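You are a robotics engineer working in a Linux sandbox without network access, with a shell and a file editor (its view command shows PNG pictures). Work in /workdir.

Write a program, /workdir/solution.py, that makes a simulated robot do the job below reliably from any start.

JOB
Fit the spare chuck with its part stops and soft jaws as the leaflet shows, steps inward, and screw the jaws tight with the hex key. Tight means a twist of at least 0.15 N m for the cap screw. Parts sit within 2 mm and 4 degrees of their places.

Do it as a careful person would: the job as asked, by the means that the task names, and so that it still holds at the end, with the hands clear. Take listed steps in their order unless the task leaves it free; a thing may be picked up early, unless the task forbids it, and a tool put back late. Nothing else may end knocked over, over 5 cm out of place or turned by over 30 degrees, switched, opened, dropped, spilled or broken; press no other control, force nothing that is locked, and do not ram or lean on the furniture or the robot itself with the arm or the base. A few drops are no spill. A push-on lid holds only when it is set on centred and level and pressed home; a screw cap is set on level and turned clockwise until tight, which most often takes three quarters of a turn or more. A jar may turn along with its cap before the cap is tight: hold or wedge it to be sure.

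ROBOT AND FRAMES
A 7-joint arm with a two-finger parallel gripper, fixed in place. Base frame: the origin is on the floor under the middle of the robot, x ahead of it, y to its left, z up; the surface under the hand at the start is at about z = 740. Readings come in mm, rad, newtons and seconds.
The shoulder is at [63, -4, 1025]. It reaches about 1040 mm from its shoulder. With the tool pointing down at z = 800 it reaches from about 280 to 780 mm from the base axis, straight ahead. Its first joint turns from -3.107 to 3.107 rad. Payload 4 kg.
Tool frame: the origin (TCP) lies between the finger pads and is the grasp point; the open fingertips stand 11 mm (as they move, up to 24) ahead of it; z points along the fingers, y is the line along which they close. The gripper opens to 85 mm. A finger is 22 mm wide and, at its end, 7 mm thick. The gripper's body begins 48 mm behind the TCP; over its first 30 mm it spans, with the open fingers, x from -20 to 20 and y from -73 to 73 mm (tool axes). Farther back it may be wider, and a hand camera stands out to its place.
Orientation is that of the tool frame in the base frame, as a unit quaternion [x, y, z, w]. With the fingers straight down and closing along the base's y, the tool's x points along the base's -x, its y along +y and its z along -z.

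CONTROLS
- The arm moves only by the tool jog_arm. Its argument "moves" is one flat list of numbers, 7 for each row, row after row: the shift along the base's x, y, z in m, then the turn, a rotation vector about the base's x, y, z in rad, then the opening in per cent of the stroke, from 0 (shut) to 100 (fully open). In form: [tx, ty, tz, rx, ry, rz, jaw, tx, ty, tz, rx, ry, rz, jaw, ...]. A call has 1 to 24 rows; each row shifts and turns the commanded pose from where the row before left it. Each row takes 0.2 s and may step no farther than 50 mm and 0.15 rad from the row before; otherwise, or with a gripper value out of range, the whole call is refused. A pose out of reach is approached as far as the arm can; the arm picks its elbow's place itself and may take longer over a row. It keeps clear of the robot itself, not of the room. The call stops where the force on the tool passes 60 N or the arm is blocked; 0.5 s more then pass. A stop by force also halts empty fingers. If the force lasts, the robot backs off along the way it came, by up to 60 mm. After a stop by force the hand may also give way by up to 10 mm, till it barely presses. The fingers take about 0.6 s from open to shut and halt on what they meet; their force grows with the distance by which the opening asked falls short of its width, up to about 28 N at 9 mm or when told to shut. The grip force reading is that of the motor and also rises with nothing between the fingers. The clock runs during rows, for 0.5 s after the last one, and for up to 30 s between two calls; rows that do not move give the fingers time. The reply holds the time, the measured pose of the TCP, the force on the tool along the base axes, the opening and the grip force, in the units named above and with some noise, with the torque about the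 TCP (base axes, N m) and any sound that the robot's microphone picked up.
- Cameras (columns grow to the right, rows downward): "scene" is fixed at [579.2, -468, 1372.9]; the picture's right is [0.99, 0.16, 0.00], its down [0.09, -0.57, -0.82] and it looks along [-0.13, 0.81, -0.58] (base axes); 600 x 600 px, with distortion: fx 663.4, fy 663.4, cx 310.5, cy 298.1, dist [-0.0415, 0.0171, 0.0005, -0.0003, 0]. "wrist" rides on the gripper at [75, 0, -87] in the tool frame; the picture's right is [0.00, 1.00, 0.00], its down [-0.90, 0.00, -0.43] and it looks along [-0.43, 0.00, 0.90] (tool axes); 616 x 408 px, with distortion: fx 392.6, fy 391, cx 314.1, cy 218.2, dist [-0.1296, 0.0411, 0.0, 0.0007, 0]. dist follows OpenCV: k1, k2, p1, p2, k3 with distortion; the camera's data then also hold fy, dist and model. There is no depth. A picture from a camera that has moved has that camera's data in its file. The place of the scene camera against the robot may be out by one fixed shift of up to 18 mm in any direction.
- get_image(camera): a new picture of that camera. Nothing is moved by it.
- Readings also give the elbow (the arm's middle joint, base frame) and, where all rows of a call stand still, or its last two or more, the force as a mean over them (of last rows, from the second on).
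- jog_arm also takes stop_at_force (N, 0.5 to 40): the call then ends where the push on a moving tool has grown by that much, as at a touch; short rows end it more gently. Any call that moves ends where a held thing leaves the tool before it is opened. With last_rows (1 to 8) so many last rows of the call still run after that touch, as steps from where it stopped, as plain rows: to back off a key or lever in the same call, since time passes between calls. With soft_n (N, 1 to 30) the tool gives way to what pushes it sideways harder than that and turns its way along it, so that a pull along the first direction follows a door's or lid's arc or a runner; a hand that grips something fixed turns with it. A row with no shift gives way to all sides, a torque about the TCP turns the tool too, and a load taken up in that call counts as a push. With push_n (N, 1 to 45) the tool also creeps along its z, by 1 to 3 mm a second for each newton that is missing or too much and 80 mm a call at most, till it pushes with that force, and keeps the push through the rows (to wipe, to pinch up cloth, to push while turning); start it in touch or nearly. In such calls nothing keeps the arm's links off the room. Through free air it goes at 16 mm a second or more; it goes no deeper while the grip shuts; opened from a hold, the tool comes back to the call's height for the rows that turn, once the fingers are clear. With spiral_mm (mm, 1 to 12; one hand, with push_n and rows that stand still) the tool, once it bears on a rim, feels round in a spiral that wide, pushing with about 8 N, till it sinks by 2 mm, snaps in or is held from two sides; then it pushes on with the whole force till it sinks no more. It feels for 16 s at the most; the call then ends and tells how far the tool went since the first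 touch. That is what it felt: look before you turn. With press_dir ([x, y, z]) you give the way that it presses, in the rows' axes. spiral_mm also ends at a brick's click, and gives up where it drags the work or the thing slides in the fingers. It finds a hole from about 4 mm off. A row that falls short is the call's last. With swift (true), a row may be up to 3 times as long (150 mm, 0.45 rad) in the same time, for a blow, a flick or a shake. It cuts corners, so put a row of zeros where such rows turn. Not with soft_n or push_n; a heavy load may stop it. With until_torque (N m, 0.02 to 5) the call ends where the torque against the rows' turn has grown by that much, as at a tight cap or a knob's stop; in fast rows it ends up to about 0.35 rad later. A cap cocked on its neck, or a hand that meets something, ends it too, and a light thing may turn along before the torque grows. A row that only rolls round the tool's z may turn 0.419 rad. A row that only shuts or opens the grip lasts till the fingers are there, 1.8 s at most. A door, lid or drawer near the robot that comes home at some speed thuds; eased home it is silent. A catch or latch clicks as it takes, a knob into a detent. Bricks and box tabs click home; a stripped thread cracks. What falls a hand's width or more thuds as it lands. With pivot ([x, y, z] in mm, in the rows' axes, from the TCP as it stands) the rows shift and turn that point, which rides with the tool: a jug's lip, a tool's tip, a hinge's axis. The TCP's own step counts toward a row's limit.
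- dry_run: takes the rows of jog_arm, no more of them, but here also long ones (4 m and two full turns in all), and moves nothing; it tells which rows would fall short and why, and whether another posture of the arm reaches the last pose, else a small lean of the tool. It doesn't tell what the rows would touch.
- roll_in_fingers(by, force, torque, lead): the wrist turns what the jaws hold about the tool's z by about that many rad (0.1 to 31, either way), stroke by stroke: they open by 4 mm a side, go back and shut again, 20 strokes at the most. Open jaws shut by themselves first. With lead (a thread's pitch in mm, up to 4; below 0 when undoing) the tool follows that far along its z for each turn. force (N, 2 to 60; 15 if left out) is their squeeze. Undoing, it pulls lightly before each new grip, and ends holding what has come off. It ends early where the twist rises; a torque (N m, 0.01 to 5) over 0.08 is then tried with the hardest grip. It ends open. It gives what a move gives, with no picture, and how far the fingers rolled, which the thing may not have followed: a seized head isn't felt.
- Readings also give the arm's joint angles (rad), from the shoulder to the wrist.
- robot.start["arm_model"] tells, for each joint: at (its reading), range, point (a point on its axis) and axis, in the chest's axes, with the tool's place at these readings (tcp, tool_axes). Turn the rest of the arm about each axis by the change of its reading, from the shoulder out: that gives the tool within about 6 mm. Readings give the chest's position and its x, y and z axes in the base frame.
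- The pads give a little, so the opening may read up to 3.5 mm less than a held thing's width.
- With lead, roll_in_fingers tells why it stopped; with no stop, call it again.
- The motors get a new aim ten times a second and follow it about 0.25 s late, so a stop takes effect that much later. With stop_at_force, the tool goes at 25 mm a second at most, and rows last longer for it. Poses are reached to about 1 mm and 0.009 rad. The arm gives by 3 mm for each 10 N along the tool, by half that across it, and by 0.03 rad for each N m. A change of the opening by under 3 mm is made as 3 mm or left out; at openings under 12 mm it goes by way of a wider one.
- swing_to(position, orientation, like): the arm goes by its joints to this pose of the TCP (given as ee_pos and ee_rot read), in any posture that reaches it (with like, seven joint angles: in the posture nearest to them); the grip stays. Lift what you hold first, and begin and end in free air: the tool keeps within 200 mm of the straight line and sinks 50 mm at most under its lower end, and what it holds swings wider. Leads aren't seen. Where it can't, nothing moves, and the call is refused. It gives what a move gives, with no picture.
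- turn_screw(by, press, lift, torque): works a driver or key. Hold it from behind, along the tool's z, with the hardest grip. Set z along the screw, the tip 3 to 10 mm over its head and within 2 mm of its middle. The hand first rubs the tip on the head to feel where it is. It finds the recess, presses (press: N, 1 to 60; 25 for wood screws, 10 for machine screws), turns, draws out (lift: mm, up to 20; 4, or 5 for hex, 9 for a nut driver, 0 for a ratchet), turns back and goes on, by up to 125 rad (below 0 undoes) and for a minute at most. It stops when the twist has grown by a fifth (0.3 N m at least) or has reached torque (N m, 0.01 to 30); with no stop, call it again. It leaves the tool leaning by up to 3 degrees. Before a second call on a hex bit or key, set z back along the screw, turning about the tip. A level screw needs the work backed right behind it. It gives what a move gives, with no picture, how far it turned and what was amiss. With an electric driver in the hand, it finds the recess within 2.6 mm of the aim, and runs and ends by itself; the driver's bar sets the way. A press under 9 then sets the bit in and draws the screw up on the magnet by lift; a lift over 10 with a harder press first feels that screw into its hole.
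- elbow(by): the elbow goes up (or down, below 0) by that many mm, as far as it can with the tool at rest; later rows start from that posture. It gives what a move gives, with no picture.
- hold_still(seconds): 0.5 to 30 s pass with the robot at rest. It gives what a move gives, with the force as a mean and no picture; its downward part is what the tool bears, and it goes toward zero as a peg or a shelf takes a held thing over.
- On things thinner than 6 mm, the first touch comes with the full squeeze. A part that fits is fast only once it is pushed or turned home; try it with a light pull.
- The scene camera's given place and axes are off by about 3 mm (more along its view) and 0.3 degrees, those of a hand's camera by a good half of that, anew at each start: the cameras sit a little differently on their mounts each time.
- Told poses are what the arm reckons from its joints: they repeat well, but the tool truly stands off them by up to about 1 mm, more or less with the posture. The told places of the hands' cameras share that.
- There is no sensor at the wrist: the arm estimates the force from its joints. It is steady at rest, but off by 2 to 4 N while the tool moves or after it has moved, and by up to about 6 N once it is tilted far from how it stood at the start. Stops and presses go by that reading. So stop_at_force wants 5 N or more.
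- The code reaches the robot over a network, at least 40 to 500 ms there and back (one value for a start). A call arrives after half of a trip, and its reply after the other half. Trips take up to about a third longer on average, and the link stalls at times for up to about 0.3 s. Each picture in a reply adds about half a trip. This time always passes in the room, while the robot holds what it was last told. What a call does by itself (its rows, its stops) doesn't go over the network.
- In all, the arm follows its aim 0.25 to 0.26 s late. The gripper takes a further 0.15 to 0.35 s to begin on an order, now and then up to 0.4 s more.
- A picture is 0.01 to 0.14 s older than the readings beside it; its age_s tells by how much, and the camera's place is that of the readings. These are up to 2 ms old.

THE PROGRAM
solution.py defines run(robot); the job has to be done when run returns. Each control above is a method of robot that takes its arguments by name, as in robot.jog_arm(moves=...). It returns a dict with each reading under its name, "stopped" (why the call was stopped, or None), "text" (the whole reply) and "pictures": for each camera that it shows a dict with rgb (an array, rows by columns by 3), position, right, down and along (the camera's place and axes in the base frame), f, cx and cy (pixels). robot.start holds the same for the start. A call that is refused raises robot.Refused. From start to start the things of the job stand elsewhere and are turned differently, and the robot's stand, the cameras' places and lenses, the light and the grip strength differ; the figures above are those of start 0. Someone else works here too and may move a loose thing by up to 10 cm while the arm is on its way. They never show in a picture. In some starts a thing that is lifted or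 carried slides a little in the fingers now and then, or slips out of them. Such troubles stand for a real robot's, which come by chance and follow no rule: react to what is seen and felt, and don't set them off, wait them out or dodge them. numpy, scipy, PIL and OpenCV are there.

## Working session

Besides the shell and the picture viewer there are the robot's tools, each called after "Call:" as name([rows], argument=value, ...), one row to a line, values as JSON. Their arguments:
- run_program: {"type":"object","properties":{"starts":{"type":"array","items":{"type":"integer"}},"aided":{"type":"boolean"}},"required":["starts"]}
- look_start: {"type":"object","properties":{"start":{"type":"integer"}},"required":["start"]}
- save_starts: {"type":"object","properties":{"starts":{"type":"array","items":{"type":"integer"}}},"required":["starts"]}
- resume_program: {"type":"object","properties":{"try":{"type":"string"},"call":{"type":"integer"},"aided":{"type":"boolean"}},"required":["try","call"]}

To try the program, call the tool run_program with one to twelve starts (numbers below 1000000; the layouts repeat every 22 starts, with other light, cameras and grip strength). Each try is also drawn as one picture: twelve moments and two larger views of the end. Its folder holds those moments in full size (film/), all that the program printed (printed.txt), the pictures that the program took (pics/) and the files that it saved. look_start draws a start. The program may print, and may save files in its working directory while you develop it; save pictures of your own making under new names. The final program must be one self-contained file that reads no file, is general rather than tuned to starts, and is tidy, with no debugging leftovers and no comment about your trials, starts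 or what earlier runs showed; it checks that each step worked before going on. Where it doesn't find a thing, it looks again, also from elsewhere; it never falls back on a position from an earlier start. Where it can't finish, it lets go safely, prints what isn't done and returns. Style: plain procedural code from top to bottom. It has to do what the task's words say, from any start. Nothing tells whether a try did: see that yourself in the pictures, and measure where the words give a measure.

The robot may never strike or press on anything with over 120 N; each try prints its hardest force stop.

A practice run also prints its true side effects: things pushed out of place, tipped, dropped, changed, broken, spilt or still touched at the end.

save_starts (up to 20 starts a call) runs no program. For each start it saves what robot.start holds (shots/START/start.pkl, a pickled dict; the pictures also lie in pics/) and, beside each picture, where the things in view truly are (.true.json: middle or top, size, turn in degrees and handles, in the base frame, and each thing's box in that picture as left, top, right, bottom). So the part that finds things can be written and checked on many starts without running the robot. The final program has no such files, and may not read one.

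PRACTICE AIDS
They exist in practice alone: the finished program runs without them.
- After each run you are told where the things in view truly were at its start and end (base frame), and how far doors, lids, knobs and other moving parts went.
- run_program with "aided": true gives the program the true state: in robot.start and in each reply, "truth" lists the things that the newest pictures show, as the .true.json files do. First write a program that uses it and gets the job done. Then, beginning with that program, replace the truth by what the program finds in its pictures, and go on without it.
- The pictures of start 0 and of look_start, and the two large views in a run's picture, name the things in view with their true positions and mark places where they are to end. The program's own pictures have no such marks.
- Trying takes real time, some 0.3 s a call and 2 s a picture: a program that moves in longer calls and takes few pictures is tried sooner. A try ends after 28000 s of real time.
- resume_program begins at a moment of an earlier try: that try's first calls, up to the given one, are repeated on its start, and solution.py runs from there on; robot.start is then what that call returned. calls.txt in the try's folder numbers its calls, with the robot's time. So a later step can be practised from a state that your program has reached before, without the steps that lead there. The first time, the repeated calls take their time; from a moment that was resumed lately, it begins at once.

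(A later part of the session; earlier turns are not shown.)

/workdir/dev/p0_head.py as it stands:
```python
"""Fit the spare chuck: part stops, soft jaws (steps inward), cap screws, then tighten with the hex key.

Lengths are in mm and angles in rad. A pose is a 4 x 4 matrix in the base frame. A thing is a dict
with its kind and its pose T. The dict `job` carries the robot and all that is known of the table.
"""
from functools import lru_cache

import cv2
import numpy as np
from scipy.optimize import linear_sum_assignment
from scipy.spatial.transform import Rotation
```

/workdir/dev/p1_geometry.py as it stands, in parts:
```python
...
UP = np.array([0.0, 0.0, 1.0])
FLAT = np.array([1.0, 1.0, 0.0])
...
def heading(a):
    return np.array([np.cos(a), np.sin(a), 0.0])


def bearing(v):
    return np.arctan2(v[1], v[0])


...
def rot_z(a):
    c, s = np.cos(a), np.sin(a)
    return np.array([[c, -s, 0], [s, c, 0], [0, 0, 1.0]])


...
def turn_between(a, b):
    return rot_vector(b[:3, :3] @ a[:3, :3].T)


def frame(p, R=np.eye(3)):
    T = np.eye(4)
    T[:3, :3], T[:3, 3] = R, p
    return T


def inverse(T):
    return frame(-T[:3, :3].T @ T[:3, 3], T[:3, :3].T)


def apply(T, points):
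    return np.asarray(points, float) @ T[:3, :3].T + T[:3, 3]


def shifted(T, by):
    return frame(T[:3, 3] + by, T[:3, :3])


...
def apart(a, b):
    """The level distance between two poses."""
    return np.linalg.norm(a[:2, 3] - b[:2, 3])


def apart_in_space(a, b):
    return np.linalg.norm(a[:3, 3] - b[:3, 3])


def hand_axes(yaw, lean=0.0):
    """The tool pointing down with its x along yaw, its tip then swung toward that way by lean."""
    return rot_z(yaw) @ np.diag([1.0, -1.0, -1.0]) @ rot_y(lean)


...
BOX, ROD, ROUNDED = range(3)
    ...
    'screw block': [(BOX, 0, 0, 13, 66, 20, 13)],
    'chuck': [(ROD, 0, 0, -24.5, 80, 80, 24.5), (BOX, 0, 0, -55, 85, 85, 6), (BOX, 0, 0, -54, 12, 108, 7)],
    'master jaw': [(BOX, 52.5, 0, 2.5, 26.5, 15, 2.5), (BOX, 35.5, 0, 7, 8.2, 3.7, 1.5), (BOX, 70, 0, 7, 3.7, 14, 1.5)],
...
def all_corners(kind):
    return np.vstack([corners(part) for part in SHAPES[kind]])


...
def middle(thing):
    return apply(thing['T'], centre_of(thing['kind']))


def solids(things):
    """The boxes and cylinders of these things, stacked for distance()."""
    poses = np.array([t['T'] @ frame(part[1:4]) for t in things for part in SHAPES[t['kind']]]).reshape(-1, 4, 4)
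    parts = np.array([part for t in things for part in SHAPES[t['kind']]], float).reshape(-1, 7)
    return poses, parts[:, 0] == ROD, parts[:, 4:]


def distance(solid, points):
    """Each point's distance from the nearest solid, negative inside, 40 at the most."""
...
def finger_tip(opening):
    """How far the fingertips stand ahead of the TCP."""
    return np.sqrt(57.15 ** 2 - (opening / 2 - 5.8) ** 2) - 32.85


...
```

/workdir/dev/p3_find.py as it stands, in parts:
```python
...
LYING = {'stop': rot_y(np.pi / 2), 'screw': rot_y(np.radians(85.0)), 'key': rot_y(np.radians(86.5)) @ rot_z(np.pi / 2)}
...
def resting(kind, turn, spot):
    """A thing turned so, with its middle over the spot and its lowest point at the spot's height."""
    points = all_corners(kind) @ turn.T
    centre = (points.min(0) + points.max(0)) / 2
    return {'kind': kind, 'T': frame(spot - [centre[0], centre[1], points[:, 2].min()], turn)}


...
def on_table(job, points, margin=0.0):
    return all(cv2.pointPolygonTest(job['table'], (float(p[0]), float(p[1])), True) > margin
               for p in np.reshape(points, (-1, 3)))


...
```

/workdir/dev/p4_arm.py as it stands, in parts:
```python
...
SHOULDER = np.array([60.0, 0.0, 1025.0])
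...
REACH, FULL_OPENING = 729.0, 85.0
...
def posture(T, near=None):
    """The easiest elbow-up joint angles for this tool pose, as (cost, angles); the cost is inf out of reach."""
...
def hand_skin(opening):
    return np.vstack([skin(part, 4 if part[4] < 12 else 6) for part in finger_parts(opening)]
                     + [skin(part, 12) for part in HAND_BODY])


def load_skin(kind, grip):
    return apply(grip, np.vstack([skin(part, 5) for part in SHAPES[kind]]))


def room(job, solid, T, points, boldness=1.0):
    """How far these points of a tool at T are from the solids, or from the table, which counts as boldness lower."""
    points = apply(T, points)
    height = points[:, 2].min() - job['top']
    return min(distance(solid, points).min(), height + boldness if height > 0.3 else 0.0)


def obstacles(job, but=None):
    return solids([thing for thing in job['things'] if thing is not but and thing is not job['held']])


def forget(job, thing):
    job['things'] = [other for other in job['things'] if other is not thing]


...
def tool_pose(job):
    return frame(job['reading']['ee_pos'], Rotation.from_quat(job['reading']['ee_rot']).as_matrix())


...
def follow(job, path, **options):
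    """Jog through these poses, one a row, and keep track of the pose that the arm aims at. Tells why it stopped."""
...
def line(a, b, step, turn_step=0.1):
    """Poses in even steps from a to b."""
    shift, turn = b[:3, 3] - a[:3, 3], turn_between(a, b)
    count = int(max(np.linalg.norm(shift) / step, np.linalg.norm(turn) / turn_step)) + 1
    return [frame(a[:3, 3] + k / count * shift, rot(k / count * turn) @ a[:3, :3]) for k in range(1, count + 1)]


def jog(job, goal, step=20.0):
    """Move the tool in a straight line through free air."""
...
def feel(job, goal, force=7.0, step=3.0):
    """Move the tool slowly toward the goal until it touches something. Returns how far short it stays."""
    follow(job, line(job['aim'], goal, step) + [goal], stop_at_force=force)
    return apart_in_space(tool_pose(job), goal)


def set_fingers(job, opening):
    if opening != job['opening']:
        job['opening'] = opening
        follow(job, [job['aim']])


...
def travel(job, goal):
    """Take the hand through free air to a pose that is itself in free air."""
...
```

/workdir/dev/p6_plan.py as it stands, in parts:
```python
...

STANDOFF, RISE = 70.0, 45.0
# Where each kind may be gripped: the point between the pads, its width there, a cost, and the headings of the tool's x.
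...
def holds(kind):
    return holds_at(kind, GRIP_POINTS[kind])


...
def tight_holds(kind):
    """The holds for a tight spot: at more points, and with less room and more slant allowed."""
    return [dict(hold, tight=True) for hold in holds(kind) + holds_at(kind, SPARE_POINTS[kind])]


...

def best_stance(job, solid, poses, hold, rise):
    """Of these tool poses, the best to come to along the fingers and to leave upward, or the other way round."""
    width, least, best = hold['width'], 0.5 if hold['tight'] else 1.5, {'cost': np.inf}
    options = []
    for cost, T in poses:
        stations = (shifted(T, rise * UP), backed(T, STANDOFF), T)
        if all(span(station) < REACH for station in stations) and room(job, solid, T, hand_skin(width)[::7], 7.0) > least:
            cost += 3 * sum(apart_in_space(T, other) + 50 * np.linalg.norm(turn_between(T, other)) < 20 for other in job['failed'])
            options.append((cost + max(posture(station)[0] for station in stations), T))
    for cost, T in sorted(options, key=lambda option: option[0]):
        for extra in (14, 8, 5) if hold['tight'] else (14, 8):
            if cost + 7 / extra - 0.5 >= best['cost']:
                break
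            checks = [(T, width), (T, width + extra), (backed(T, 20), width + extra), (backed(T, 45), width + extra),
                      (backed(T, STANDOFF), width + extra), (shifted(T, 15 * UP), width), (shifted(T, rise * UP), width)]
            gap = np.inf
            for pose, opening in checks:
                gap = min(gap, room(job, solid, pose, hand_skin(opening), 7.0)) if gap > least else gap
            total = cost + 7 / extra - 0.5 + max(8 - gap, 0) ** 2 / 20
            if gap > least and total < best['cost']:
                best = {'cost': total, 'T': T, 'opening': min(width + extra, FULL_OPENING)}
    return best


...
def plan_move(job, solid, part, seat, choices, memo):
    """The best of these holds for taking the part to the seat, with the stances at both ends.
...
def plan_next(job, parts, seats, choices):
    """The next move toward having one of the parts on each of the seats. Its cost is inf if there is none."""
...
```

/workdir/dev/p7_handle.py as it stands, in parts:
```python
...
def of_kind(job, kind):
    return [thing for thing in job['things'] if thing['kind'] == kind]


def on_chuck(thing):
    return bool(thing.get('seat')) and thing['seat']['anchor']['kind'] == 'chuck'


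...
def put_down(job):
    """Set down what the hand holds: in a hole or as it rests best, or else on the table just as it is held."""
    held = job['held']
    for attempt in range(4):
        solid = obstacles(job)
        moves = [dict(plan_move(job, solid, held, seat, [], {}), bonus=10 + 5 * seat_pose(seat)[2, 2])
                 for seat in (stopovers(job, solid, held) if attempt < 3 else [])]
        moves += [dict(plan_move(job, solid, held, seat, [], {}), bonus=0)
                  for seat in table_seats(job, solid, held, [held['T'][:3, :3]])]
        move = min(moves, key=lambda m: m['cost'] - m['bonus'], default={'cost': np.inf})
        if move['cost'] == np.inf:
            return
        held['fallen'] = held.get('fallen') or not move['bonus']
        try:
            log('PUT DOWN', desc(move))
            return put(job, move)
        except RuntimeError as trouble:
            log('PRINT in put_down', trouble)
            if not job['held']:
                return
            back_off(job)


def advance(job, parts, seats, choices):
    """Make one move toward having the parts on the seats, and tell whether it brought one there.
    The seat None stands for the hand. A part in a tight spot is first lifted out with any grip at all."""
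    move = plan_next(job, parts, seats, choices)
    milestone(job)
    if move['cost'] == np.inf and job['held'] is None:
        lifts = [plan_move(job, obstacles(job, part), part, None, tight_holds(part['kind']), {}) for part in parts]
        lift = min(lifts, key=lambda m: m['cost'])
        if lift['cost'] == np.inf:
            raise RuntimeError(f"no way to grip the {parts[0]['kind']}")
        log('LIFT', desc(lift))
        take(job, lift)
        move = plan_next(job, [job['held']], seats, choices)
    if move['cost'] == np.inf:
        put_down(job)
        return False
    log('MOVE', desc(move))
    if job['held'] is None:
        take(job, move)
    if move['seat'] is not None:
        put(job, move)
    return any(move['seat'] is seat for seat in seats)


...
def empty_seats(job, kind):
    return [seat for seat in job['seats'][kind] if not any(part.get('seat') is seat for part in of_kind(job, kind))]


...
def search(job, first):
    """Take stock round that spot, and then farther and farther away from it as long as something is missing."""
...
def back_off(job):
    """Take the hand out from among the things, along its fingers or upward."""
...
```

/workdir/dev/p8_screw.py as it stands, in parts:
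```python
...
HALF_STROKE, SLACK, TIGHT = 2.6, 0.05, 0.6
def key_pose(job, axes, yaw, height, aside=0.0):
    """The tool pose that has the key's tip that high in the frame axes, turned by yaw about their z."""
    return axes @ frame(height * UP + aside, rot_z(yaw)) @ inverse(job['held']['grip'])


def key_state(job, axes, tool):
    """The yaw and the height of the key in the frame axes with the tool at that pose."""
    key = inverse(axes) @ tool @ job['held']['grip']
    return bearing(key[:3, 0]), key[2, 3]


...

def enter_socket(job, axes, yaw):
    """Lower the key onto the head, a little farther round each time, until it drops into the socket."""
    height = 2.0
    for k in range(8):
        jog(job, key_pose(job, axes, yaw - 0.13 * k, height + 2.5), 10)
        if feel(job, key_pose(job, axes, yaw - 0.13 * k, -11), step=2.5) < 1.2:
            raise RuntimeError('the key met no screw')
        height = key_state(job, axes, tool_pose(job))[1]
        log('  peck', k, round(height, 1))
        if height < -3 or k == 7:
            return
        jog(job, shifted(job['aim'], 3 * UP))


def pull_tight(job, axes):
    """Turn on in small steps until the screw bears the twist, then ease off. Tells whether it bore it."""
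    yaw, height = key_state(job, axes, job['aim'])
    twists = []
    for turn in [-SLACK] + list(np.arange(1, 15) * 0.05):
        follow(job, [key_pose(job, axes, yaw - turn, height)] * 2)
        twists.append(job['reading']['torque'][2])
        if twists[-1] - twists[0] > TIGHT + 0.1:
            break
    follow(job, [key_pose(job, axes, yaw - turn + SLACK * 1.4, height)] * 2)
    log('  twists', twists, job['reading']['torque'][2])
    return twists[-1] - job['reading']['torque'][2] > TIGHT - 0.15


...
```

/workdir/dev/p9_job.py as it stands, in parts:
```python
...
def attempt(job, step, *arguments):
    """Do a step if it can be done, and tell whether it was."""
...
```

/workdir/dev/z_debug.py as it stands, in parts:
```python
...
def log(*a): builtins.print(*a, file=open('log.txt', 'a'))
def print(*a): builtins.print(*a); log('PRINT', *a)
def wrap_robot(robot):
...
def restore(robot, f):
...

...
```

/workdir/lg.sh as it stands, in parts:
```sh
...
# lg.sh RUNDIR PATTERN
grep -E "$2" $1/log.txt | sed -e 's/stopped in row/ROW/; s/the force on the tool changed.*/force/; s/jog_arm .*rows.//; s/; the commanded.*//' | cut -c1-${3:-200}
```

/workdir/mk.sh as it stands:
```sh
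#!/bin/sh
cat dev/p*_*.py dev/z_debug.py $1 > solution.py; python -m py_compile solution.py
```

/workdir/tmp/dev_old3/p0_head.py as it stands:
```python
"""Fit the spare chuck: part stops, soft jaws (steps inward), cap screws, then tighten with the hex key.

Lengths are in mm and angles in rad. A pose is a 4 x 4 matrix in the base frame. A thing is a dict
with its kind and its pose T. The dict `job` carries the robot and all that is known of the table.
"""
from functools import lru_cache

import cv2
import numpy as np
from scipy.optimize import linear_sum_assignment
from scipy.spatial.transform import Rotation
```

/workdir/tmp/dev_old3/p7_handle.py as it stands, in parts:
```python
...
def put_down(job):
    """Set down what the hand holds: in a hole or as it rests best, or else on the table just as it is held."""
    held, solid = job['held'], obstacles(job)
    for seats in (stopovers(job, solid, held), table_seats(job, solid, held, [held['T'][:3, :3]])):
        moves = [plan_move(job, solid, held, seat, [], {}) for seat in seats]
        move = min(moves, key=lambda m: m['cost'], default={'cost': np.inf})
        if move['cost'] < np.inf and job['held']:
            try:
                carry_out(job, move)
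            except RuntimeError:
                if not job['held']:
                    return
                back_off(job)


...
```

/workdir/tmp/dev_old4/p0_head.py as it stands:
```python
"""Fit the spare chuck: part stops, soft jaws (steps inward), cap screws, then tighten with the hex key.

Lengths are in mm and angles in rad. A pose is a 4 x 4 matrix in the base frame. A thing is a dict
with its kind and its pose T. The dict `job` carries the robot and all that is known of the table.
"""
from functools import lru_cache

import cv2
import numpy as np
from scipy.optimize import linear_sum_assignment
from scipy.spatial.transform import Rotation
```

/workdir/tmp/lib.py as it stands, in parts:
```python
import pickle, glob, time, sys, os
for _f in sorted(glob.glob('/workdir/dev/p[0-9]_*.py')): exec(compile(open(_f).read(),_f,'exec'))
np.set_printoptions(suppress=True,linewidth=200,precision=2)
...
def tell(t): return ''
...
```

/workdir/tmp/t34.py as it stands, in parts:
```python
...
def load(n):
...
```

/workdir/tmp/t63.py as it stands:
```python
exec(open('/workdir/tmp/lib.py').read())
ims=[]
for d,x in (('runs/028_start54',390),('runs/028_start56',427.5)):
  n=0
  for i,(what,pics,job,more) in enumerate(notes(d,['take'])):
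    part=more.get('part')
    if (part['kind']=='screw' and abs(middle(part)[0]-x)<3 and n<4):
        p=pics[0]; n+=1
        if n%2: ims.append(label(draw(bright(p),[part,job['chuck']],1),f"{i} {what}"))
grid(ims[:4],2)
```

```bash
cd /workdir; python - <<'EOF'
p='dev/p8_screw.py'; s=open(p).read()
a=s.index('def enter_socket'); b=s.index('def pull_tight')
s=s[:a]+'''def touch_head(job, axes, yaw):
    """Lower the key until it stands in the socket, or on the head, from where it drops in as it turns."""
    jog(job, key_pose(job, axes, yaw, 4.5), 10)
    if not 1.2 < feel(job, key_pose(job, axes, yaw, -11), step=2.5) < 15:
        raise RuntimeError('the key met no screw')
    log('  peck', 0, round(key_state(job, axes, tool_pose(job))[1], 1))


'''+s[b:]
s=s.replace("enter_socket(job, axes, yaw)","touch_head(job, axes, yaw)")
s=s.replace("for turn in [-SLACK] + list(np.arange(1, 15) * 0.05):","for turn in [-SLACK] + list(np.arange(0.05, min(0.72, yaw + 3.0), 0.05)):")
open(p,'w').write(s)
p='dev/p1_geometry.py'; s=open(p).read()
s=s.replace("(BOX, 0, 0, -55, 85, 85, 6), (BOX, 0, 0, -54, 12, 108, 7)","(BOX, 0, 0, -55, 88, 88, 6), (BOX, 0, 0, -54, 12, 109, 7)")
open(p,'w').write(s)
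EOF
OMP_NUM_THREADS=1 python tmp/t63.py; ./mk.sh
```

```text
(no output)
```

View /workdir/tmp/a.png

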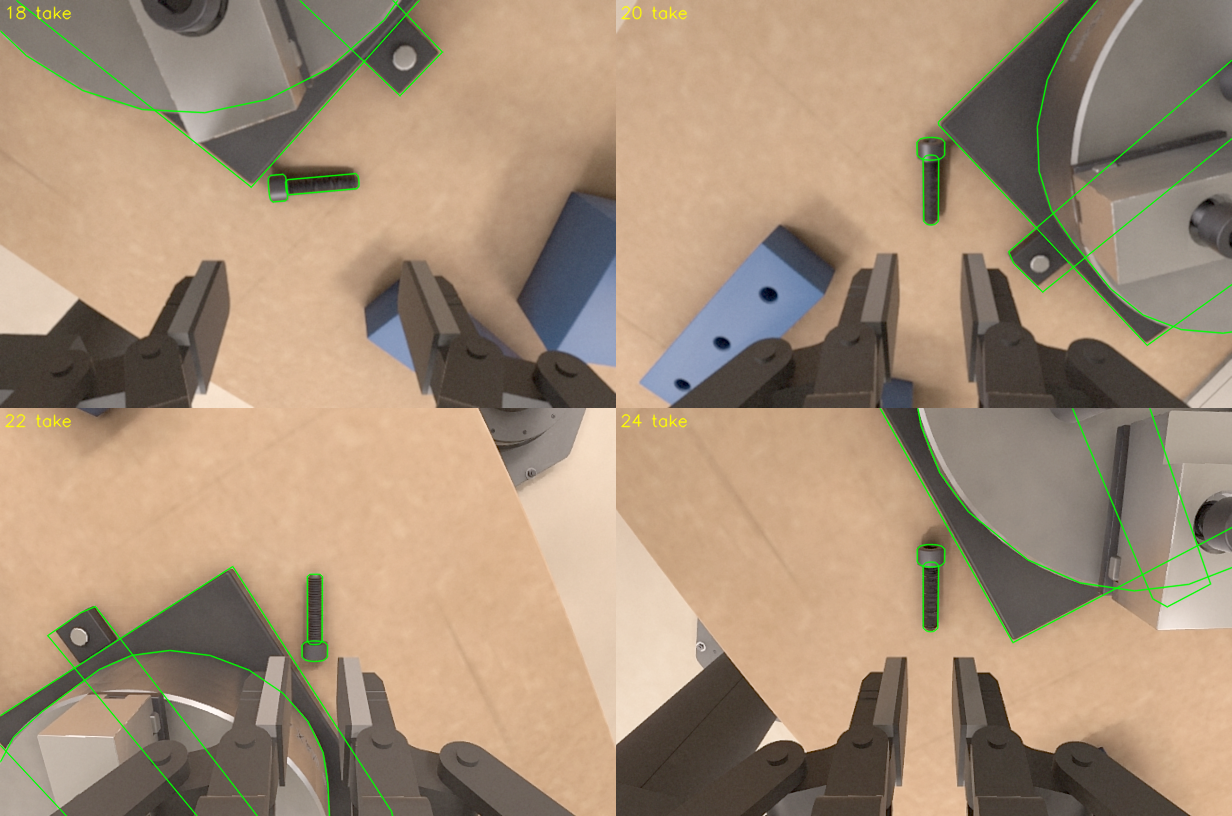

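```bash
cd /workdir; cat > tmp/t65.py <<'EOF'
exec(open('/workdir/tmp/lib.py').read())
# screws laid close round the plate, with the jaws on the chuck
rng=np.random.default_rng(1); bad=0; N=0
for d in sorted(glob.glob('runs/028_start*')):
    fs=sorted(glob.glob(d+'/job_*.pkl'),key=lambda f:int(f.split('_')[-1][:-4]))
    for f in fs:
        job=pickle.load(open(f,'rb'))
        if not empty_seats(job,'jaw') and job['held'] is None: break
    loose=[p for p in of_kind(job,'screw') if not on_chuck(p)]
    out=[]
    for p in loose:
        gap=distance(solids([job['chuck']]),apply(p['T'],all_corners('screw'))).min()
        if gap<25:
            m=plan_next(job,[p],empty_seats(job,'screw'),holds('screw')); l=plan_move(job,obstacles(job,p),p,None,tight_holds('screw'),{})
            out.append((round(gap,1),round(m['cost'],1),round(l['cost'],1)))
    res=[]
    for k in range(8):
        p=loose[0]
        while True:
            t=resting('screw',rot_z(rng.uniform(0,7))@LYING['screw'],apply(job['chuck']['T'],[*rng.uniform(-135,135,2),-61]))
            gap=distance(obstacles(job,p),apply(t['T'],all_corners('screw'))).min()
            if 1<gap<8: break
        p['T']=t['T']; p['seat']=None
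        l=plan_move(job,obstacles(job,p),p,None,tight_holds('screw'),{}); res.append((round(gap),round(l['cost'],1))); N+=1; bad+=l['cost']==np.inf
        if l['cost']==np.inf: print('   none',apply(inverse(job['chuck']['T']),middle(p)),np.degrees(bearing(job['chuck']['T'][:3,:3].T@p['T'][:3,2])).round(),round(gap,1),'r',np.linalg.norm((middle(p)-SHOULDER)[:2]).round())
    print(d[5:],[tuple(map(float,o)) for o in out],flush=True)
print(bad,N)
EOF
time OMP_NUM_THREADS=1 python tmp/t65.py
```

```text
   none [  71.79 -128.1   -55.53] -170.0 7.8 r 662.0
028_start46 [(-0.1, 0.7, 0.7)]
   none [-35.61 103.59 -55.53] 168.0 2.0 r 520.0
028_start47 []
028_start49 []
028_start50 []
   none [ 25.87 109.51 -55.53] 133.0 3.9 r 644.0
028_start54 [(3.8, 9.6, 3.8)]
   none [-111.73  -64.19  -55.53] -5.0 1.7 r 506.0
028_start55 [(20.2, 4.1, 0.7)]
028_start56 [(6.9, 9.0, 2.8)]
   none [111.23  48.14 -55.53] -125.0 6.1 r 713.0
028_start58 [(22.3, 5.7, 1.1)]
   none [   0.65 -124.28  -55.53] -36.0 1.8 r 711.0
   none [-47.08 101.99 -55.53] 178.0 7.9 r 580.0
   none [112.96 -32.37 -55.53] 162.0 2.8 r 773.0
028_start59 [(2.2, 9.9, 7.0)]
028_start60 []
8 80
real	1m34.076s
user	1m33.873s
sys	0m0.060s
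```

```bash
cd /workdir; python - <<'EOF'
p='dev/p6_plan.py'; s=open(p).read()
s+='''

def plan_drag(job, part):
    """How to slide a part into the open with the shut fingertips on its top: the tool's pose there, and the way."""
    solid, points = obstacles(job, part), load_skin(part['kind'], part['T'])
    top, upper = points[points[:, 2] > points[:, 2].max() - 1].mean(0), points[points[:, 2] > points[:, 2].min() + 2]
    turns, options = np.arange(12) * np.pi / 6, []
    for way in [DRAG * heading(a) for a in turns if on_table(job, top + DRAG * heading(a), 30)]:
        gaps = np.array([distance(solid, upper + share * way).min() for share in (0, 0.15, 0.3, 0.6, 1)])
        for yaw, lean in [(yaw, lean) for yaw in turns for lean in (0, 0.3, 0.6, 0.9)]:
            T = frame(top, hand_axes(yaw, lean)) @ frame([10 * (lean > 0), 0, -finger_tip(0)])
            if gaps.min() > min(gaps[0], 1) - 1:
                options.append((posture(T)[0] + lean + failures(job, T) - np.minimum(gaps, 25).mean() / 2, T, way))
    for cost, T, way in sorted(options, key=lambda option: option[0]):
        poses = [shifted(T, by) for by in (UP, way / 2, way, 20 * UP, RISE * UP)]
        gaps = [room(job, solid, pose, hand_skin(0)) for pose in poses]
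        if cost < np.inf and min(gaps) > 0.5 and gaps[-1] > 5 and max(map(span, poses)) < REACH:
            return T, way
    raise RuntimeError(f"no way to get at the {part['kind']}")
'''
s=s.replace("STANDOFF, RISE = 70.0, 45.0","STANDOFF, RISE, DRAG = 70.0, 45.0, 40.0")
s=s.replace("""            cost += 3 * sum(apart_in_space(T, other) + 50 * np.linalg.norm(turn_between(T, other)) < 20 for other in job['failed'])
            options.append((cost + max(posture(station)[0] for station in stations), T))""","""            options.append((cost + failures(job, T) + max(posture(station)[0] for station in stations), T))""")
s=s.replace("""def best_stance(""","""def failures(job, T):
    \"\"\"A cost for each time that a tool pose much like this one has not worked.\"\"\"
    return 3 * sum(apart_in_space(T, other) + 50 * np.linalg.norm(turn_between(T, other)) < 20 for other in job['failed'])


def best_stance(""")
open(p,'w').write(s)
p='dev/p7_handle.py'; s=open(p).read()
s=s.replace("""def advance(job, parts, seats, choices):
    \"\"\"Make one move toward having the parts on the seats, and tell whether it brought one there.
    The seat None stands for the hand. A part in a tight spot is first lifted out with any grip at all.\"\"\"""","""def drag_out(job, part):
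    \"\"\"Slide a part that the fingers cannot get round out of its corner, and look where it has got to.\"\"\"
    T, way = plan_drag(job, part)
    log('DRAG', tell(part), T[:3, 3], T[:3, 2], way)
    job['failed'].append(T)
    set_fingers(job, 0.0)
    travel(job, shifted(T, RISE * UP))
    feel(job, shifted(T, -4 * UP))
    follow(job, line(job['aim'], shifted(job['aim'], way), 3), push_n=6, press_dir=[0, 0, -1])
    back_off(job)
    forget(job, part)
    search(job, middle(part) + way)


def advance(job, parts, seats, choices):
    \"\"\"Make one move toward having the parts on the seats, and tell whether it brought one there.
    The seat None stands for the hand. A part in a tight spot is first lifted out with any grip at all, or slid out.\"\"\"""")
s=s.replace("""            raise RuntimeError(f"no way to grip the {parts[0]['kind']}")
""","""            drag_out(job, parts[0])
            return False
""")
open(p,'w').write(s)
EOF
cat > tmp/t66.py <<'EOF'
exec(open('/workdir/tmp/lib.py').read())
cases={46:(71.79,-128.1,-170),47:(-35.61,103.59,168),54:(25.87,109.51,133),55:(-111.73,-64.19,-5),58:(111.23,48.14,-125),59:(0.65,-124.28,-36),59.1:(-47.08,101.99,178),59.2:(112.96,-32.37,162)}
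for s,(x,y,a) in cases.items():
    d=f'runs/028_start{int(s)}'
    fs=sorted(glob.glob(d+'/job_*.pkl'),key=lambda f:int(f.split('_')[-1][:-4]))
    for f in fs:
        job=pickle.load(open(f,'rb'))
        if not empty_seats(job,'jaw') and job['held'] is None: break
    p=[p for p in of_kind(job,'screw') if not on_chuck(p)][0]; C=job['chuck']['T']
    p['T']=resting('screw',C[:3,:3]@rot_z(np.radians(a))@LYING['screw'],apply(C,[x,y,-61]))['T']; p['seat']=None
    t=time.time()
    try:
        T,way=plan_drag(job,p); p['T']=shifted(p['T'],way/2)
        l=plan_move(job,obstacles(job,p),p,None,tight_holds('screw'),{})
        print(s,f,(x,y,a),'z',C[:3,:3].T@T[:3,2],'way',C[:3,:3].T@way,'after half',l['cost'],round(time.time()-t,1))
    except RuntimeError as e: print(s,e)
EOF
OMP_NUM_THREADS=1 python tmp/t66.py; grep -n "MILESTONE\|MOVE screw" runs/028_start54/log.txt | cut -c1-80 | head -20
```

```text
46 no way to get at the screw
47 runs/028_start47/job_204.pkl (-35.61, 103.59, 168) z [ 0.  0. -1.] way [-28.27  28.29   0.  ] after half 0.9627297845726631 0.4
54 runs/028_start54/job_362.pkl (25.87, 109.51, 133) z [ 0.  0. -1.] way [10.34 38.64  0.  ] after half 0.7114159057247633 0.2
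55 runs/028_start55/job_246.pkl (-111.73, -64.19, -5) z [ 0.  0. -1.] way [-19.98 -34.65   0.  ] after half 1.5773244944752403 0.5
58 runs/028_start58/job_217.pkl (111.23, 48.14, -125) z [ 0.  0. -1.] way [ 20.02 -34.63   0.  ] after half 2.7781939992422924 0.9
59 runs/028_start59/job_207.pkl (0.65, -124.28, -36) z [ 0.56  0.   -0.83] way [-40.    -0.07   0.  ] after half 5.160719989983775 1.9
59.1 runs/028_start59/job_207.pkl (-47.08, 101.99, 178) z [ 0.  0. -1.] way [-20.06  34.61   0.  ] after half 1.1200983036626333 0.3
59.2 no way to get at the screw
54:MILESTONE 51
82:MILESTONE 74
127:MILESTONE 110
175:MILESTONE 152
203:MILESTONE 175
232:MILESTONE 199
369:MILESTONE 303
402:MILESTONE 329
444:MILESTONE 362
445:MOVE screw r412 cost 4.0 w13 hc0.7 | take c0.0 lean 5 open 27 span 429 | put
476:MILESTONE 389
477:MOVE screw r623 cost 4.5 w13 hc2 | take c0.1 lean 10 open 27 span 620 | put 
511:MILESTONE 419
512:MOVE screw r514 cost 9.7 w44 hc5 | take c1.8 lean 3 open 58 span 505 | put c
525:MILESTONE 430
544:MILESTONE 442
545:MOVE screw r513 cost 9.6 w7.4 hc5.5 | take c1.6 lean 5 open 21.4 span 526 | 
557:MILESTONE 452
590:MILESTONE 480
591:MOVE screw r510 cost 5.7 w13 hc0.7 | take c2.5 lean 6 open 21 span 509 | put
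```

```bash
cd /workdir; cat > tmp/r_drag.py <<'EOF'


def run(robot):
    robot = wrap_robot(robot)
    job = restore(robot, '/workdir/runs/028_start54/job_51.pkl')
    picks = [min(of_kind(job, 'screw'), key=lambda p: apart(p['T'], job['chuck']['T'])), min(of_kind(job, 'stop'), key=lambda p: p['T'][2, 2]),
             min(of_kind(job, 'jaw'), key=lambda p: apart(p['T'], job['chuck']['T'])), max(of_kind(job, 'screw'), key=lambda p: apart(p['T'], job['chuck']['T']))]
    for part in picks:
        attempt(job, drag_out, part)
EOF
./mk.sh tmp/r_drag.py
```

```text
(no output)
```

Call:
resume_program(try="028_start54", call=51, aided=true)

```text
start 54: the program ran to its end; ended at 466 s after 126 calls; force stops 0; side effects: none; picture: runs/029_start54/film.png
truly, at the start (base frame, mm): part stop middle [166.0, 710.0, 760.0], turned 68.0 degrees; soft jaw middle [160.0, 799.0, 755.0], turned 24.0 degrees; part stop middle [239.0, 423.0, 760.0], turned -60.0 degrees; soft jaw middle [309.0, 772.0, 755.0], turned 138.0 degrees; part stop middle [231.0, 545.0, 748.0], turned -135.0 degrees; soft jaw middle [280.0, 658.0, 755.0], turned -37.0 degrees; cap screw middle [269.0, 375.0, 745.0], turned -155.0 degrees; cap screw middle [508.0, 430.0, 745.0], turned 57.0 degrees; cap screw middle [390.0, 374.0, 745.0], turned -70.0 degrees; stop block middle [120.0, 615.0, 751.0], turned -45.0 degrees; hex key middle [546.0, 320.0, 793.0], turned -14.0 degrees; screw block middle [474.0, 262.0, 753.0], turned -45.0 degrees
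truly, at the end (base frame, mm): part stop middle [166.0, 710.0, 760.0], turned 68.0 degrees; soft jaw middle [160.0, 799.0, 755.0], turned 24.0 degrees; part stop middle [239.0, 423.0, 760.0], turned -60.0 degrees; soft jaw middle [309.0, 772.0, 755.0], turned 138.0 degrees; part stop middle [221.0, 573.0, 748.0], turned -133.0 degrees; soft jaw middle [313.0, 678.0, 755.0], turned -38.0 degrees; cap screw middle [267.0, 379.0, 745.0], turned 125.0 degrees; cap screw middle [508.0, 430.0, 745.0], turned 57.0 degrees; cap screw middle [390.0, 371.0, 745.0], turned -84.0 degrees; screw block middle [474.0, 262.0, 753.0], turned -45.0 degrees; stop block middle [120.0, 615.0, 751.0], turned -45.0 degrees; hex key middle [546.0, 320.0, 793.0], turned -14.0 degrees; key block middle [546.0, 320.0, 763.0], turned -14.0 degrees; leaflet middle [609.0, 621.0, 873.0], turned -29.0 degrees
```

```bash
cd /workdir; grep -A7 DRAG runs/029_start54/log.txt | sed -e 's/; the commanded.*//; s/ q\[[^]]*\]//' | cut -c1-250
```

```text
DRAG screw mid [389.87 374.01 745.14] yaw -179.7 tilt 85.0 score 0.79 [372.97 373.91 776.82] [ 0.  0. -1.] [ 34.64 -20.     0.  ]
#52 t90.4 jog_arm {'moves': '1 rows'} -> [372.2, 485.6, 912.6] w0.0 F[-0.8, 0.8, 0.3] T[-0.15, -0.12, -0.18] 
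#53 t91.6 swing_to {'position': [370.8, 486.42, 953.02]} -> [370.8, 485.9, 953.2] w0.0 F[-0.1, 1.1, -0.2] T[-0.26, -0.13, -0.14] 
#54 t95.6 swing_to {'position': [371.44, 375.19, 861.82]} -> [371.5, 375.0, 861.8] w0.0 F[0.2, 1.4, 1.2] T[-0.32, 0.03, -0.08] 
#55 t96.8 swing_to {'position': [372.97, 373.91, 821.82]} -> [373.3, 373.9, 821.9] w0.0 F[-0.7, -0.2, 0.2] T[0.07, 0.01, -0.16] 
#56 t101.2 jog_arm {'moves': '18 rows', 'stop_at_force': 7.0} -> [373.5, 375.0, 776.3] w0.0 F[-0.5, -0.3, 2.3] T[-0.14, 0.02, -0.02] {'stopped': "stopped in row 18: the force on the tool changed by as much as was asked
#57 t104.7 jog_arm {'moves': '14 rows', 'push_n': 6, 'press_dir': [0, 0, -1]} -> [408.9, 354.6, 763.7] w0.0 F[-2.4, 1.1, 2.1] T[-0.34, -0.21, -0.02] 
#58 t108.2 jog_arm {'moves': '14 rows', 'stop_at_force': 25} -> [408.5, 355.2, 823.1] w0.0 F[0.3, 1.6, -1.3] T[-0.2, 0.07, -0.11] 
--
DRAG stop mid [231.57 544.55 747.57] yaw -33.4 tilt 90.0 score 0.92 TRUE [231.0, 545.0, 748.0] yaw -135.0 tilt 90 z [737.0, 759.0] [226.93 549.1  778.92] [ 0.  0. -1.] [ 0. 40.  0.]
#84 t183.4 jog_arm {'moves': '1 rows'} -> [372.7, 374.3, 856.0] w0.0 F[-0.2, 1.4, 0.4] T[-0.35, -0.02, 0.0] 
#85 t184.6 swing_to {'position': [372.56, 374.8, 896.58]} -> [372.7, 374.9, 896.6] w0.0 F[-0.2, 0.3, -1.9] T[0.08, -0.03, -0.05] 
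#86 t195.1 swing_to {'position': [225.02, 549.68, 863.92]} -> [225.1, 550.2, 863.7] w0.0 F[0.8, 0.6, 0.8] T[-0.17, 0.09, -0.04] 
#87 t196.3 swing_to {'position': [226.93, 549.1, 823.92]} -> [227.0, 549.0, 823.8] w0.0 F[-0.9, -0.6, 0.0] T[-0.06, -0.24, -0.06] 
#88 t200.6 jog_arm {'moves': '18 rows', 'stop_at_force': 7.0} -> [227.2, 549.5, 779.3] w0.0 F[-0.7, -0.7, 1.1] T[-0.1, -0.01, -0.1] {'stopped': "stopped in row 18: the force on the tool changed by as much as was asked
#89 t204.1 jog_arm {'moves': '14 rows', 'push_n': 6, 'press_dir': [0, 0, -1]} -> [227.6, 590.7, 776.2] w0.0 F[0.5, -0.7, 2.1] T[0.17, -0.1, -0.07] 
#90 t207.6 jog_arm {'moves': '14 rows', 'stop_at_force': 25} -> [227.2, 590.2, 835.0] w0.0 F[0.6, -1.1, -1.0] T[0.05, 0.04, -0.09] 
--
DRAG jaw mid [279.54 657.33 754.67] yaw -38.0 tilt 0.0 score 0.94 TRUE [280.0, 658.0, 755.0] yaw -37.0 tilt 0 z [740.0, 770.0] [284.66 653.33 793.68] [ 0.  0. -1.] [34.64 20.    0.  ]
#116 t277.9 jog_arm {'moves': '1 rows'} -> [203.6, 567.7, 858.7] w0.0 F[0.9, 1.2, 0.9] T[-0.2, 0.16, -0.16] 
#117 t288.2 swing_to {'position': [284.66, 653.33, 838.68]} -> [285.0, 653.2, 838.6] w0.0 F[-0.3, 0.7, 1.5] T[-0.07, -0.01, -0.05] 
#118 t292.6 jog_arm {'moves': '18 rows', 'stop_at_force': 7.0} -> [285.2, 653.5, 793.5] w0.0 F[-1.2, -0.3, 7.1] T[-0.38, -0.17, -0.1] 
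#119 t296.0 jog_arm {'moves': '14 rows', 'push_n': 6, 'press_dir': [0, 0, -1]} -> [319.0, 673.7, 793.6] w0.0 F[-1.9, 1.4, 4.2] T[-0.44, -0.08, -0.03] 
#120 t299.6 jog_arm {'moves': '14 rows', 'stop_at_force': 25} -> [319.5, 673.3, 847.9] w0.0 F[-0.1, 0.3, -0.6] T[-0.06, -0.03, -0.13] 
#121 t301.2 jog_arm {'moves': '1 rows'} -> [320.2, 673.1, 848.9] w85.2 F[0.1, 0.4, -1.5] T[-0.21, 0.11, 0.04] 
#122 t304.9 swing_to {'position': [355.41, 598.64, 957.28]} -> [355.2, 598.4, 957.4] w85.2 F[-0.3, 0.3, 0.5] T[-0.15, -0.07, -0.19] 
--
DRAG screw mid [269.72 375.17 745.14] yaw 26.0 tilt 85.0 score 0.93 TRUE [269.0, 375.0, 745.0] yaw -155.0 tilt 84 z [737.0, 754.0] [284.91 382.57 776.82] [ 0.  0. -1.] [-40.   0.   0.]
#146 t372.6 jog_arm {'moves': '1 rows'} -> [272.9, 670.5, 860.1] w0.0 F[-0.1, 1.8, 0.2] T[-0.28, -0.02, -0.1] 
#147 t374.0 swing_to {'position': [271.87, 670.93, 900.52]} -> [271.7, 671.0, 901.1] w0.0 F[1.0, 2.3, -1.1] T[-0.35, 0.11, -0.18] 
#148 t383.4 swing_to {'position': [283.18, 383.58, 861.82]} -> [283.0, 383.7, 861.8] w0.0 F[-1.5, 0.6, -1.1] T[-0.17, -0.14, -0.21] 
#149 t384.7 swing_to {'position': [284.91, 382.57, 821.82]} -> [284.9, 382.1, 821.9] w0.0 F[-0.6, 1.0, 0.6] T[-0.2, -0.02, -0.06] 
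#150 t389.1 jog_arm {'moves': '18 rows', 'stop_at_force': 7.0} -> [285.3, 384.1, 776.5] w0.0 F[1.0, 1.4, 0.7] T[-0.29, 0.12, 0.02] {'stopped': "stopped in row 18: the force on the tool changed by as much as was asked
#151 t392.6 jog_arm {'moves': '14 rows', 'push_n': 6, 'press_dir': [0, 0, -1]} -> [244.3, 383.4, 765.0] w0.0 F[-0.2, 1.0, 0.2] T[-0.09, -0.05, 0.11] 
#152 t395.9 jog_arm {'moves': '13 rows', 'stop_at_force': 25} -> [245.2, 384.2, 825.8] w0.0 F[1.2, 0.8, -0.3] T[-0.12, 0.08, -0.11] 
```

```bash
cd /workdir; python - <<'EOF'
p='dev/p6_plan.py'; s=open(p).read()
a=s.index('def plan_drag')
s=s[:a]+'''def plan_drag(job, part):
    """How to slide a part into the open with the shut fingertips on its back: the tool's pose there, and the way.
    A round part is drawn lengthwise if that can be, as it would roll out from under them."""
    solid, points = obstacles(job, part), load_skin(part['kind'], part['T'])
    central = points[np.linalg.norm((points - middle(part))[:, :2], axis=1) < 8]
    top, upper = middle(part) * FLAT + central[:, 2].max() * UP, points[points[:, 2] > points[:, 2].min() + 2]
    turns, options = bearing(part['T'][:3, 2]) + np.arange(12) * np.pi / 6, []
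    for way in [heading(a) for a in turns if on_table(job, top + DRAG * heading(a), 30)]:
        gaps = np.array([distance(solid, upper + share * DRAG * way).min() for share in (0, 0.15, 0.3, 0.6, 1)])
        gain = np.minimum(gaps, 25).mean() / 2 + 10 * abs(way @ part['T'][:3, 2]) * (part['kind'] in LYING)
        if gaps.min() > min(gaps[0], 1) - 1:
            for yaw, lean in product(turns, (0, 0.3, 0.6, 0.9)):
                T = frame(top, hand_axes(yaw, lean)) @ frame([10 * (lean > 0), 0, -finger_tip(0)])
                options.append((posture(T)[0] + lean + failures(job, T) - gain, T, DRAG * way))
    for cost, T, way in sorted(options, key=lambda option: option[0]):
        poses = [shifted(T, by) for by in (UP, way / 2, way, 20 * UP, RISE * UP)]
        gaps = [room(job, solid, pose, hand_skin(0)) for pose in poses]
        if cost < np.inf and min(gaps) > 0.5 and gaps[-1] > 5 and max(map(span, poses)) < REACH:
            return T, way
    raise RuntimeError(f"no way to get at the {part['kind']}")
'''
open(p,'w').write(s)
p='dev/p0_head.py'; s=open(p).read()
s=s.replace("from functools import lru_cache\n","from functools import lru_cache\nfrom itertools import product\n")
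open(p,'w').write(s)
EOF
OMP_NUM_THREADS=1 python tmp/t66.py
cat > tmp/r_drag.py <<'EOF'


def run(robot):
    robot = wrap_robot(robot)
    job = restore(robot, '/workdir/runs/028_start54/job_51.pkl')
    picks = of_kind(job, 'screw') + [min(of_kind(job, 'stop'), key=lambda p: p['T'][2, 2])]
    for part in picks:
        attempt(job, drag_out, part)
EOF
./mk.sh tmp/r_drag.py
```

```text
46 no way to get at the screw
47 runs/028_start47/job_204.pkl (-35.61, 103.59, 168) z [ 0.  0. -1.] way [-29.73  26.77   0.  ] after half 1.1629605878812779 0.5
54 runs/028_start54/job_362.pkl (25.87, 109.51, 133) z [ 0.  0. -1.] way [-9.   38.97  0.  ] after half 0.7001488934859103 0.1
55 runs/028_start55/job_246.pkl (-111.73, -64.19, -5) z [ 0.  0. -1.] way [-36.25 -16.9    0.  ] after half 3.8001131962951753 1.5
58 runs/028_start58/job_217.pkl (111.23, 48.14, -125) z [ 0.12 -0.27 -0.96] way [22.94 32.77  0.  ] after half 2.468901293231222 0.4
59 runs/028_start59/job_207.pkl (0.65, -124.28, -36) z [ 0.  0. -1.] way [-39.78   4.18   0.  ] after half inf 2.3
59.1 runs/028_start59/job_207.pkl (-47.08, 101.99, 178) z [ 0.  0. -1.] way [-33.92  21.2    0.  ] after half 2.7519634884741233 0.7
59.2 no way to get at the screw
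```

Call:
resume_program(try="028_start54", call=51, aided=true)

```text
start 54: the program ran to its end; ended at 458 s after 132 calls; force stops 0; side effects: none; picture: runs/030_start54/film.png
truly, at the start (base frame, mm): part stop middle [166.0, 710.0, 760.0], turned 68.0 degrees; soft jaw middle [160.0, 799.0, 755.0], turned 24.0 degrees; part stop middle [239.0, 423.0, 760.0], turned -60.0 degrees; soft jaw middle [309.0, 772.0, 755.0], turned 138.0 degrees; part stop middle [231.0, 545.0, 748.0], turned -135.0 degrees; soft jaw middle [280.0, 658.0, 755.0], turned -37.0 degrees; cap screw middle [269.0, 375.0, 745.0], turned -155.0 degrees; cap screw middle [508.0, 430.0, 745.0], turned 57.0 degrees; cap screw middle [390.0, 374.0, 745.0], turned -70.0 degrees; stop block middle [120.0, 615.0, 751.0], turned -45.0 degrees; hex key middle [546.0, 320.0, 793.0], turned -14.0 degrees; screw block middle [474.0, 262.0, 753.0], turned -45.0 degrees
truly, at the end (base frame, mm): part stop middle [166.0, 710.0, 760.0], turned 68.0 degrees; soft jaw middle [160.0, 799.0, 755.0], turned 24.0 degrees; part stop middle [239.0, 423.0, 760.0], turned -60.0 degrees; soft jaw middle [309.0, 772.0, 755.0], turned 138.0 degrees; part stop middle [219.0, 552.0, 748.0], turned -135.0 degrees; soft jaw middle [280.0, 658.0, 755.0], turned -37.0 degrees; cap screw middle [272.0, 350.0, 745.0], turned 89.0 degrees; cap screw middle [532.0, 398.0, 745.0], turned 57.0 degrees; cap screw middle [392.0, 374.0, 745.0], turned -70.0 degrees; stop block middle [120.0, 615.0, 751.0], turned -45.0 degrees; screw block middle [474.0, 262.0, 753.0], turned -45.0 degrees; leaflet middle [609.0, 621.0, 873.0], turned -29.0 degrees; hex key middle [546.0, 320.0, 793.0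], turned -14.0 degrees; key block middle [546.0, 320.0, 763.0], turned -14.0 degrees
```

```bash
cd /workdir; grep -E "DRAG|push_n|stop_at_force': 7" runs/030_start54/log.txt | sed -e 's/; the commanded.*//; s/ q\[[^]]*\]//; s/stopped in row/ROW/; s/: the force.*//' | cut -c1-220
```

```text
DRAG screw mid [508.32 428.98 745.14] yaw -52.2 tilt 85.0 score 0.97 [508.32 428.98 773.25] [ 0.  0. -1.] [ 24.5  -31.62   0.  ]
#54 t96.5 jog_arm {'moves': '18 rows', 'stop_at_force': 7.0} -> [509.1, 429.5, 772.3] w0.0 F[-0.4, 1.8, 6.2] T[-0.51, -0.06, -0.04] 
#55 t100.0 jog_arm {'moves': '14 rows', 'push_n': 6, 'press_dir': [0, 0, -1]} -> [532.2, 399.5, 772.6] w0.0 F[-2.0, 2.5, 5.3] T[-0.19, 0.03, -0.06] 
DRAG screw mid [269.76 374.99 745.14] yaw 26.3 tilt 85.0 score 0.93 TRUE [269.0, 375.0, 745.0] yaw -155.0 tilt 84 z [737.0, 754.0] [269.76 374.99 773.25] [ 0.  0. -1.] [-35.87 -17.7    0.  ]
#94 t198.6 jog_arm {'moves': '18 rows', 'stop_at_force': 7.0} -> [269.2, 375.9, 772.6] w0.0 F[-0.8, 0.2, 2.1] T[-0.11, -0.08, -0.08] {'stopped': "ROW 18
#95 t202.1 jog_arm {'moves': '14 rows', 'push_n': 6, 'press_dir': [0, 0, -1]} -> [232.8, 357.2, 766.3] w0.0 F[-0.1, 1.5, 0.8] T[-0.19, 0.0, 0.02] 
DRAG screw mid [389.52 373.79 745.14] yaw -179.8 tilt 85.0 score 0.79 TRUE [390.0, 374.0, 745.0] yaw -70.0 tilt 85 z [735.0, 755.0] [389.52 373.79 773.25] [ 0.  0. -1.] [40.    0.13  0.  ]
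#124 t276.5 jog_arm {'moves': '18 rows', 'stop_at_force': 7.0} -> [389.6, 374.5, 772.4] w0.0 F[-0.3, 0.8, 4.8] T[-0.31, 0.2, -0.02] 
#125 t280.0 jog_arm {'moves': '14 rows', 'push_n': 6, 'press_dir': [0, 0, -1]} -> [430.0, 373.5, 765.0] w0.0 F[-1.6, 1.7, 0.8] T[-0.22, -0.26, 0.0] 
DRAG stop mid [231.52 544.55 747.57] yaw -38.5 tilt 90.0 score 0.92 TRUE [231.0, 545.0, 748.0] yaw -135.0 tilt 90 z [737.0, 759.0] [231.52 544.55 779.48] [ 0.  0. -1.] [-10.58  38.58   0.  ]
#156 t377.1 jog_arm {'moves': '18 rows', 'stop_at_force': 7.0} -> [232.5, 545.7, 779.3] w0.0 F[-0.6, 0.2, 1.8] T[-0.13, -0.06, -0.05] {'stopped': "ROW 18
#157 t380.6 jog_arm {'moves': '14 rows', 'push_n': 6, 'press_dir': [0, 0, -1]} -> [222.5, 584.8, 763.5] w0.0 F[1.6, -3.9, 6.2] T[0.02, 0.04, -0.08] 
```

```bash
cd /workdir; python - <<'EOF'
p='dev/p6_plan.py'; s=open(p).read()
s=s.replace("""    A round part is drawn lengthwise if that can be, as it would roll out from under them.\"\"\"""","""    A screw is best drawn head first. Chance has a say, so that a way that did not work is not taken again and again.\"\"\"""")
s=s.replace("""        gain = np.minimum(gaps, 25).mean() / 2 + 10 * abs(way @ part['T'][:3, 2]) * (part['kind'] in LYING)
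""","""        gain = np.minimum(gaps, 25).mean() / 2 + 4 * (way @ part['T'][:3, 2]) * (part['kind'] == 'screw')
        gain += job['random'].uniform(0, 5)
""")
s=s.replace("posture(T)[0] + lean + failures(job, T) - gain","posture(T)[0] + lean - gain")
open(p,'w').write(s)
p='dev/p7_handle.py'; s=open(p).read()
s=s.replace("""    job['failed'].append(T)
    set_fingers(job, 0.0)""","""    set_fingers(job, 0.0)""")
s=s.replace("follow(job, line(job['aim'], shifted(job['aim'], way), 3), push_n=6, press_dir=[0, 0, -1])","follow(job, [job['aim']] * 3 + line(job['aim'], shifted(job['aim'], way), 3), push_n=6, press_dir=[0, 0, -1])")
open(p,'w').write(s)
EOF
OMP_NUM_THREADS=1 python tmp/t66.py | cut -c1-150
cat > final.py <<'EOF'
"""Build the final solution.py from the dev parts, without the logging hooks."""
import glob, re, sys
text = ''.join(open(f).read() for f in sorted(glob.glob('/workdir/dev/p[0-9]_*.py')))
lines = [l for l in text.split('\n') if not re.match(r"\s*(if on_chuck\(thing\): )?(log|note|milestone|tr)\(|\s*robot = wrap_robot", l)]
text = '\n'.join(lines).replace("except RuntimeError as trouble:\n            if not job['held']", "except RuntimeError:\n            if not job['held']")
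open(sys.argv[1], 'w').write(text)
EOF
python final.py tmp/final.py; python -m py_compile tmp/final.py; python -m pyflakes tmp/final.py 2>&1 | head; awk 'length>120{print FILENAME":"FNR": "length}' tmp/final.py | wc -l; wc tmp/final.py; ./mk.sh
```

```text
46 no way to get at the screw
47 runs/028_start47/job_204.pkl (-35.61, 103.59, 168) z [ 0.  0. -1.] way [-39.13   8.32   0.  ] after half 3.8449480990481035 2.0
54 runs/028_start54/job_362.pkl (25.87, 109.51, 133) z [ 0.  0. -1.] way [11.69 38.25  0.  ] after half 0.7114159057247633 0.2
55 runs/028_start55/job_246.pkl (-111.73, -64.19, -5) z [ 0.  0. -1.] way [ -3.49 -39.85   0.  ] after half 1.342557306369128 0.4
58 runs/028_start58/job_217.pkl (111.23, 48.14, -125) z [ 0.12 -0.27 -0.96] way [39.85 -3.49  0.  ] after half 4.726194287967615 1.5
59 runs/028_start59/job_207.pkl (0.65, -124.28, -36) z [ 0.  0. -1.] way [-36.54 -16.27   0.  ] after half 3.715847528292147 1.3
59.1 runs/028_start59/job_207.pkl (-47.08, 101.99, 178) z [ 0.  0. -1.] way [-18.78  35.32   0.  ] after half 1.1234320074846924 0.3
59.2 no way to get at the screw
python3.13: No module named pyflakes
21
 1886 12670 92830 tmp/final.py
```

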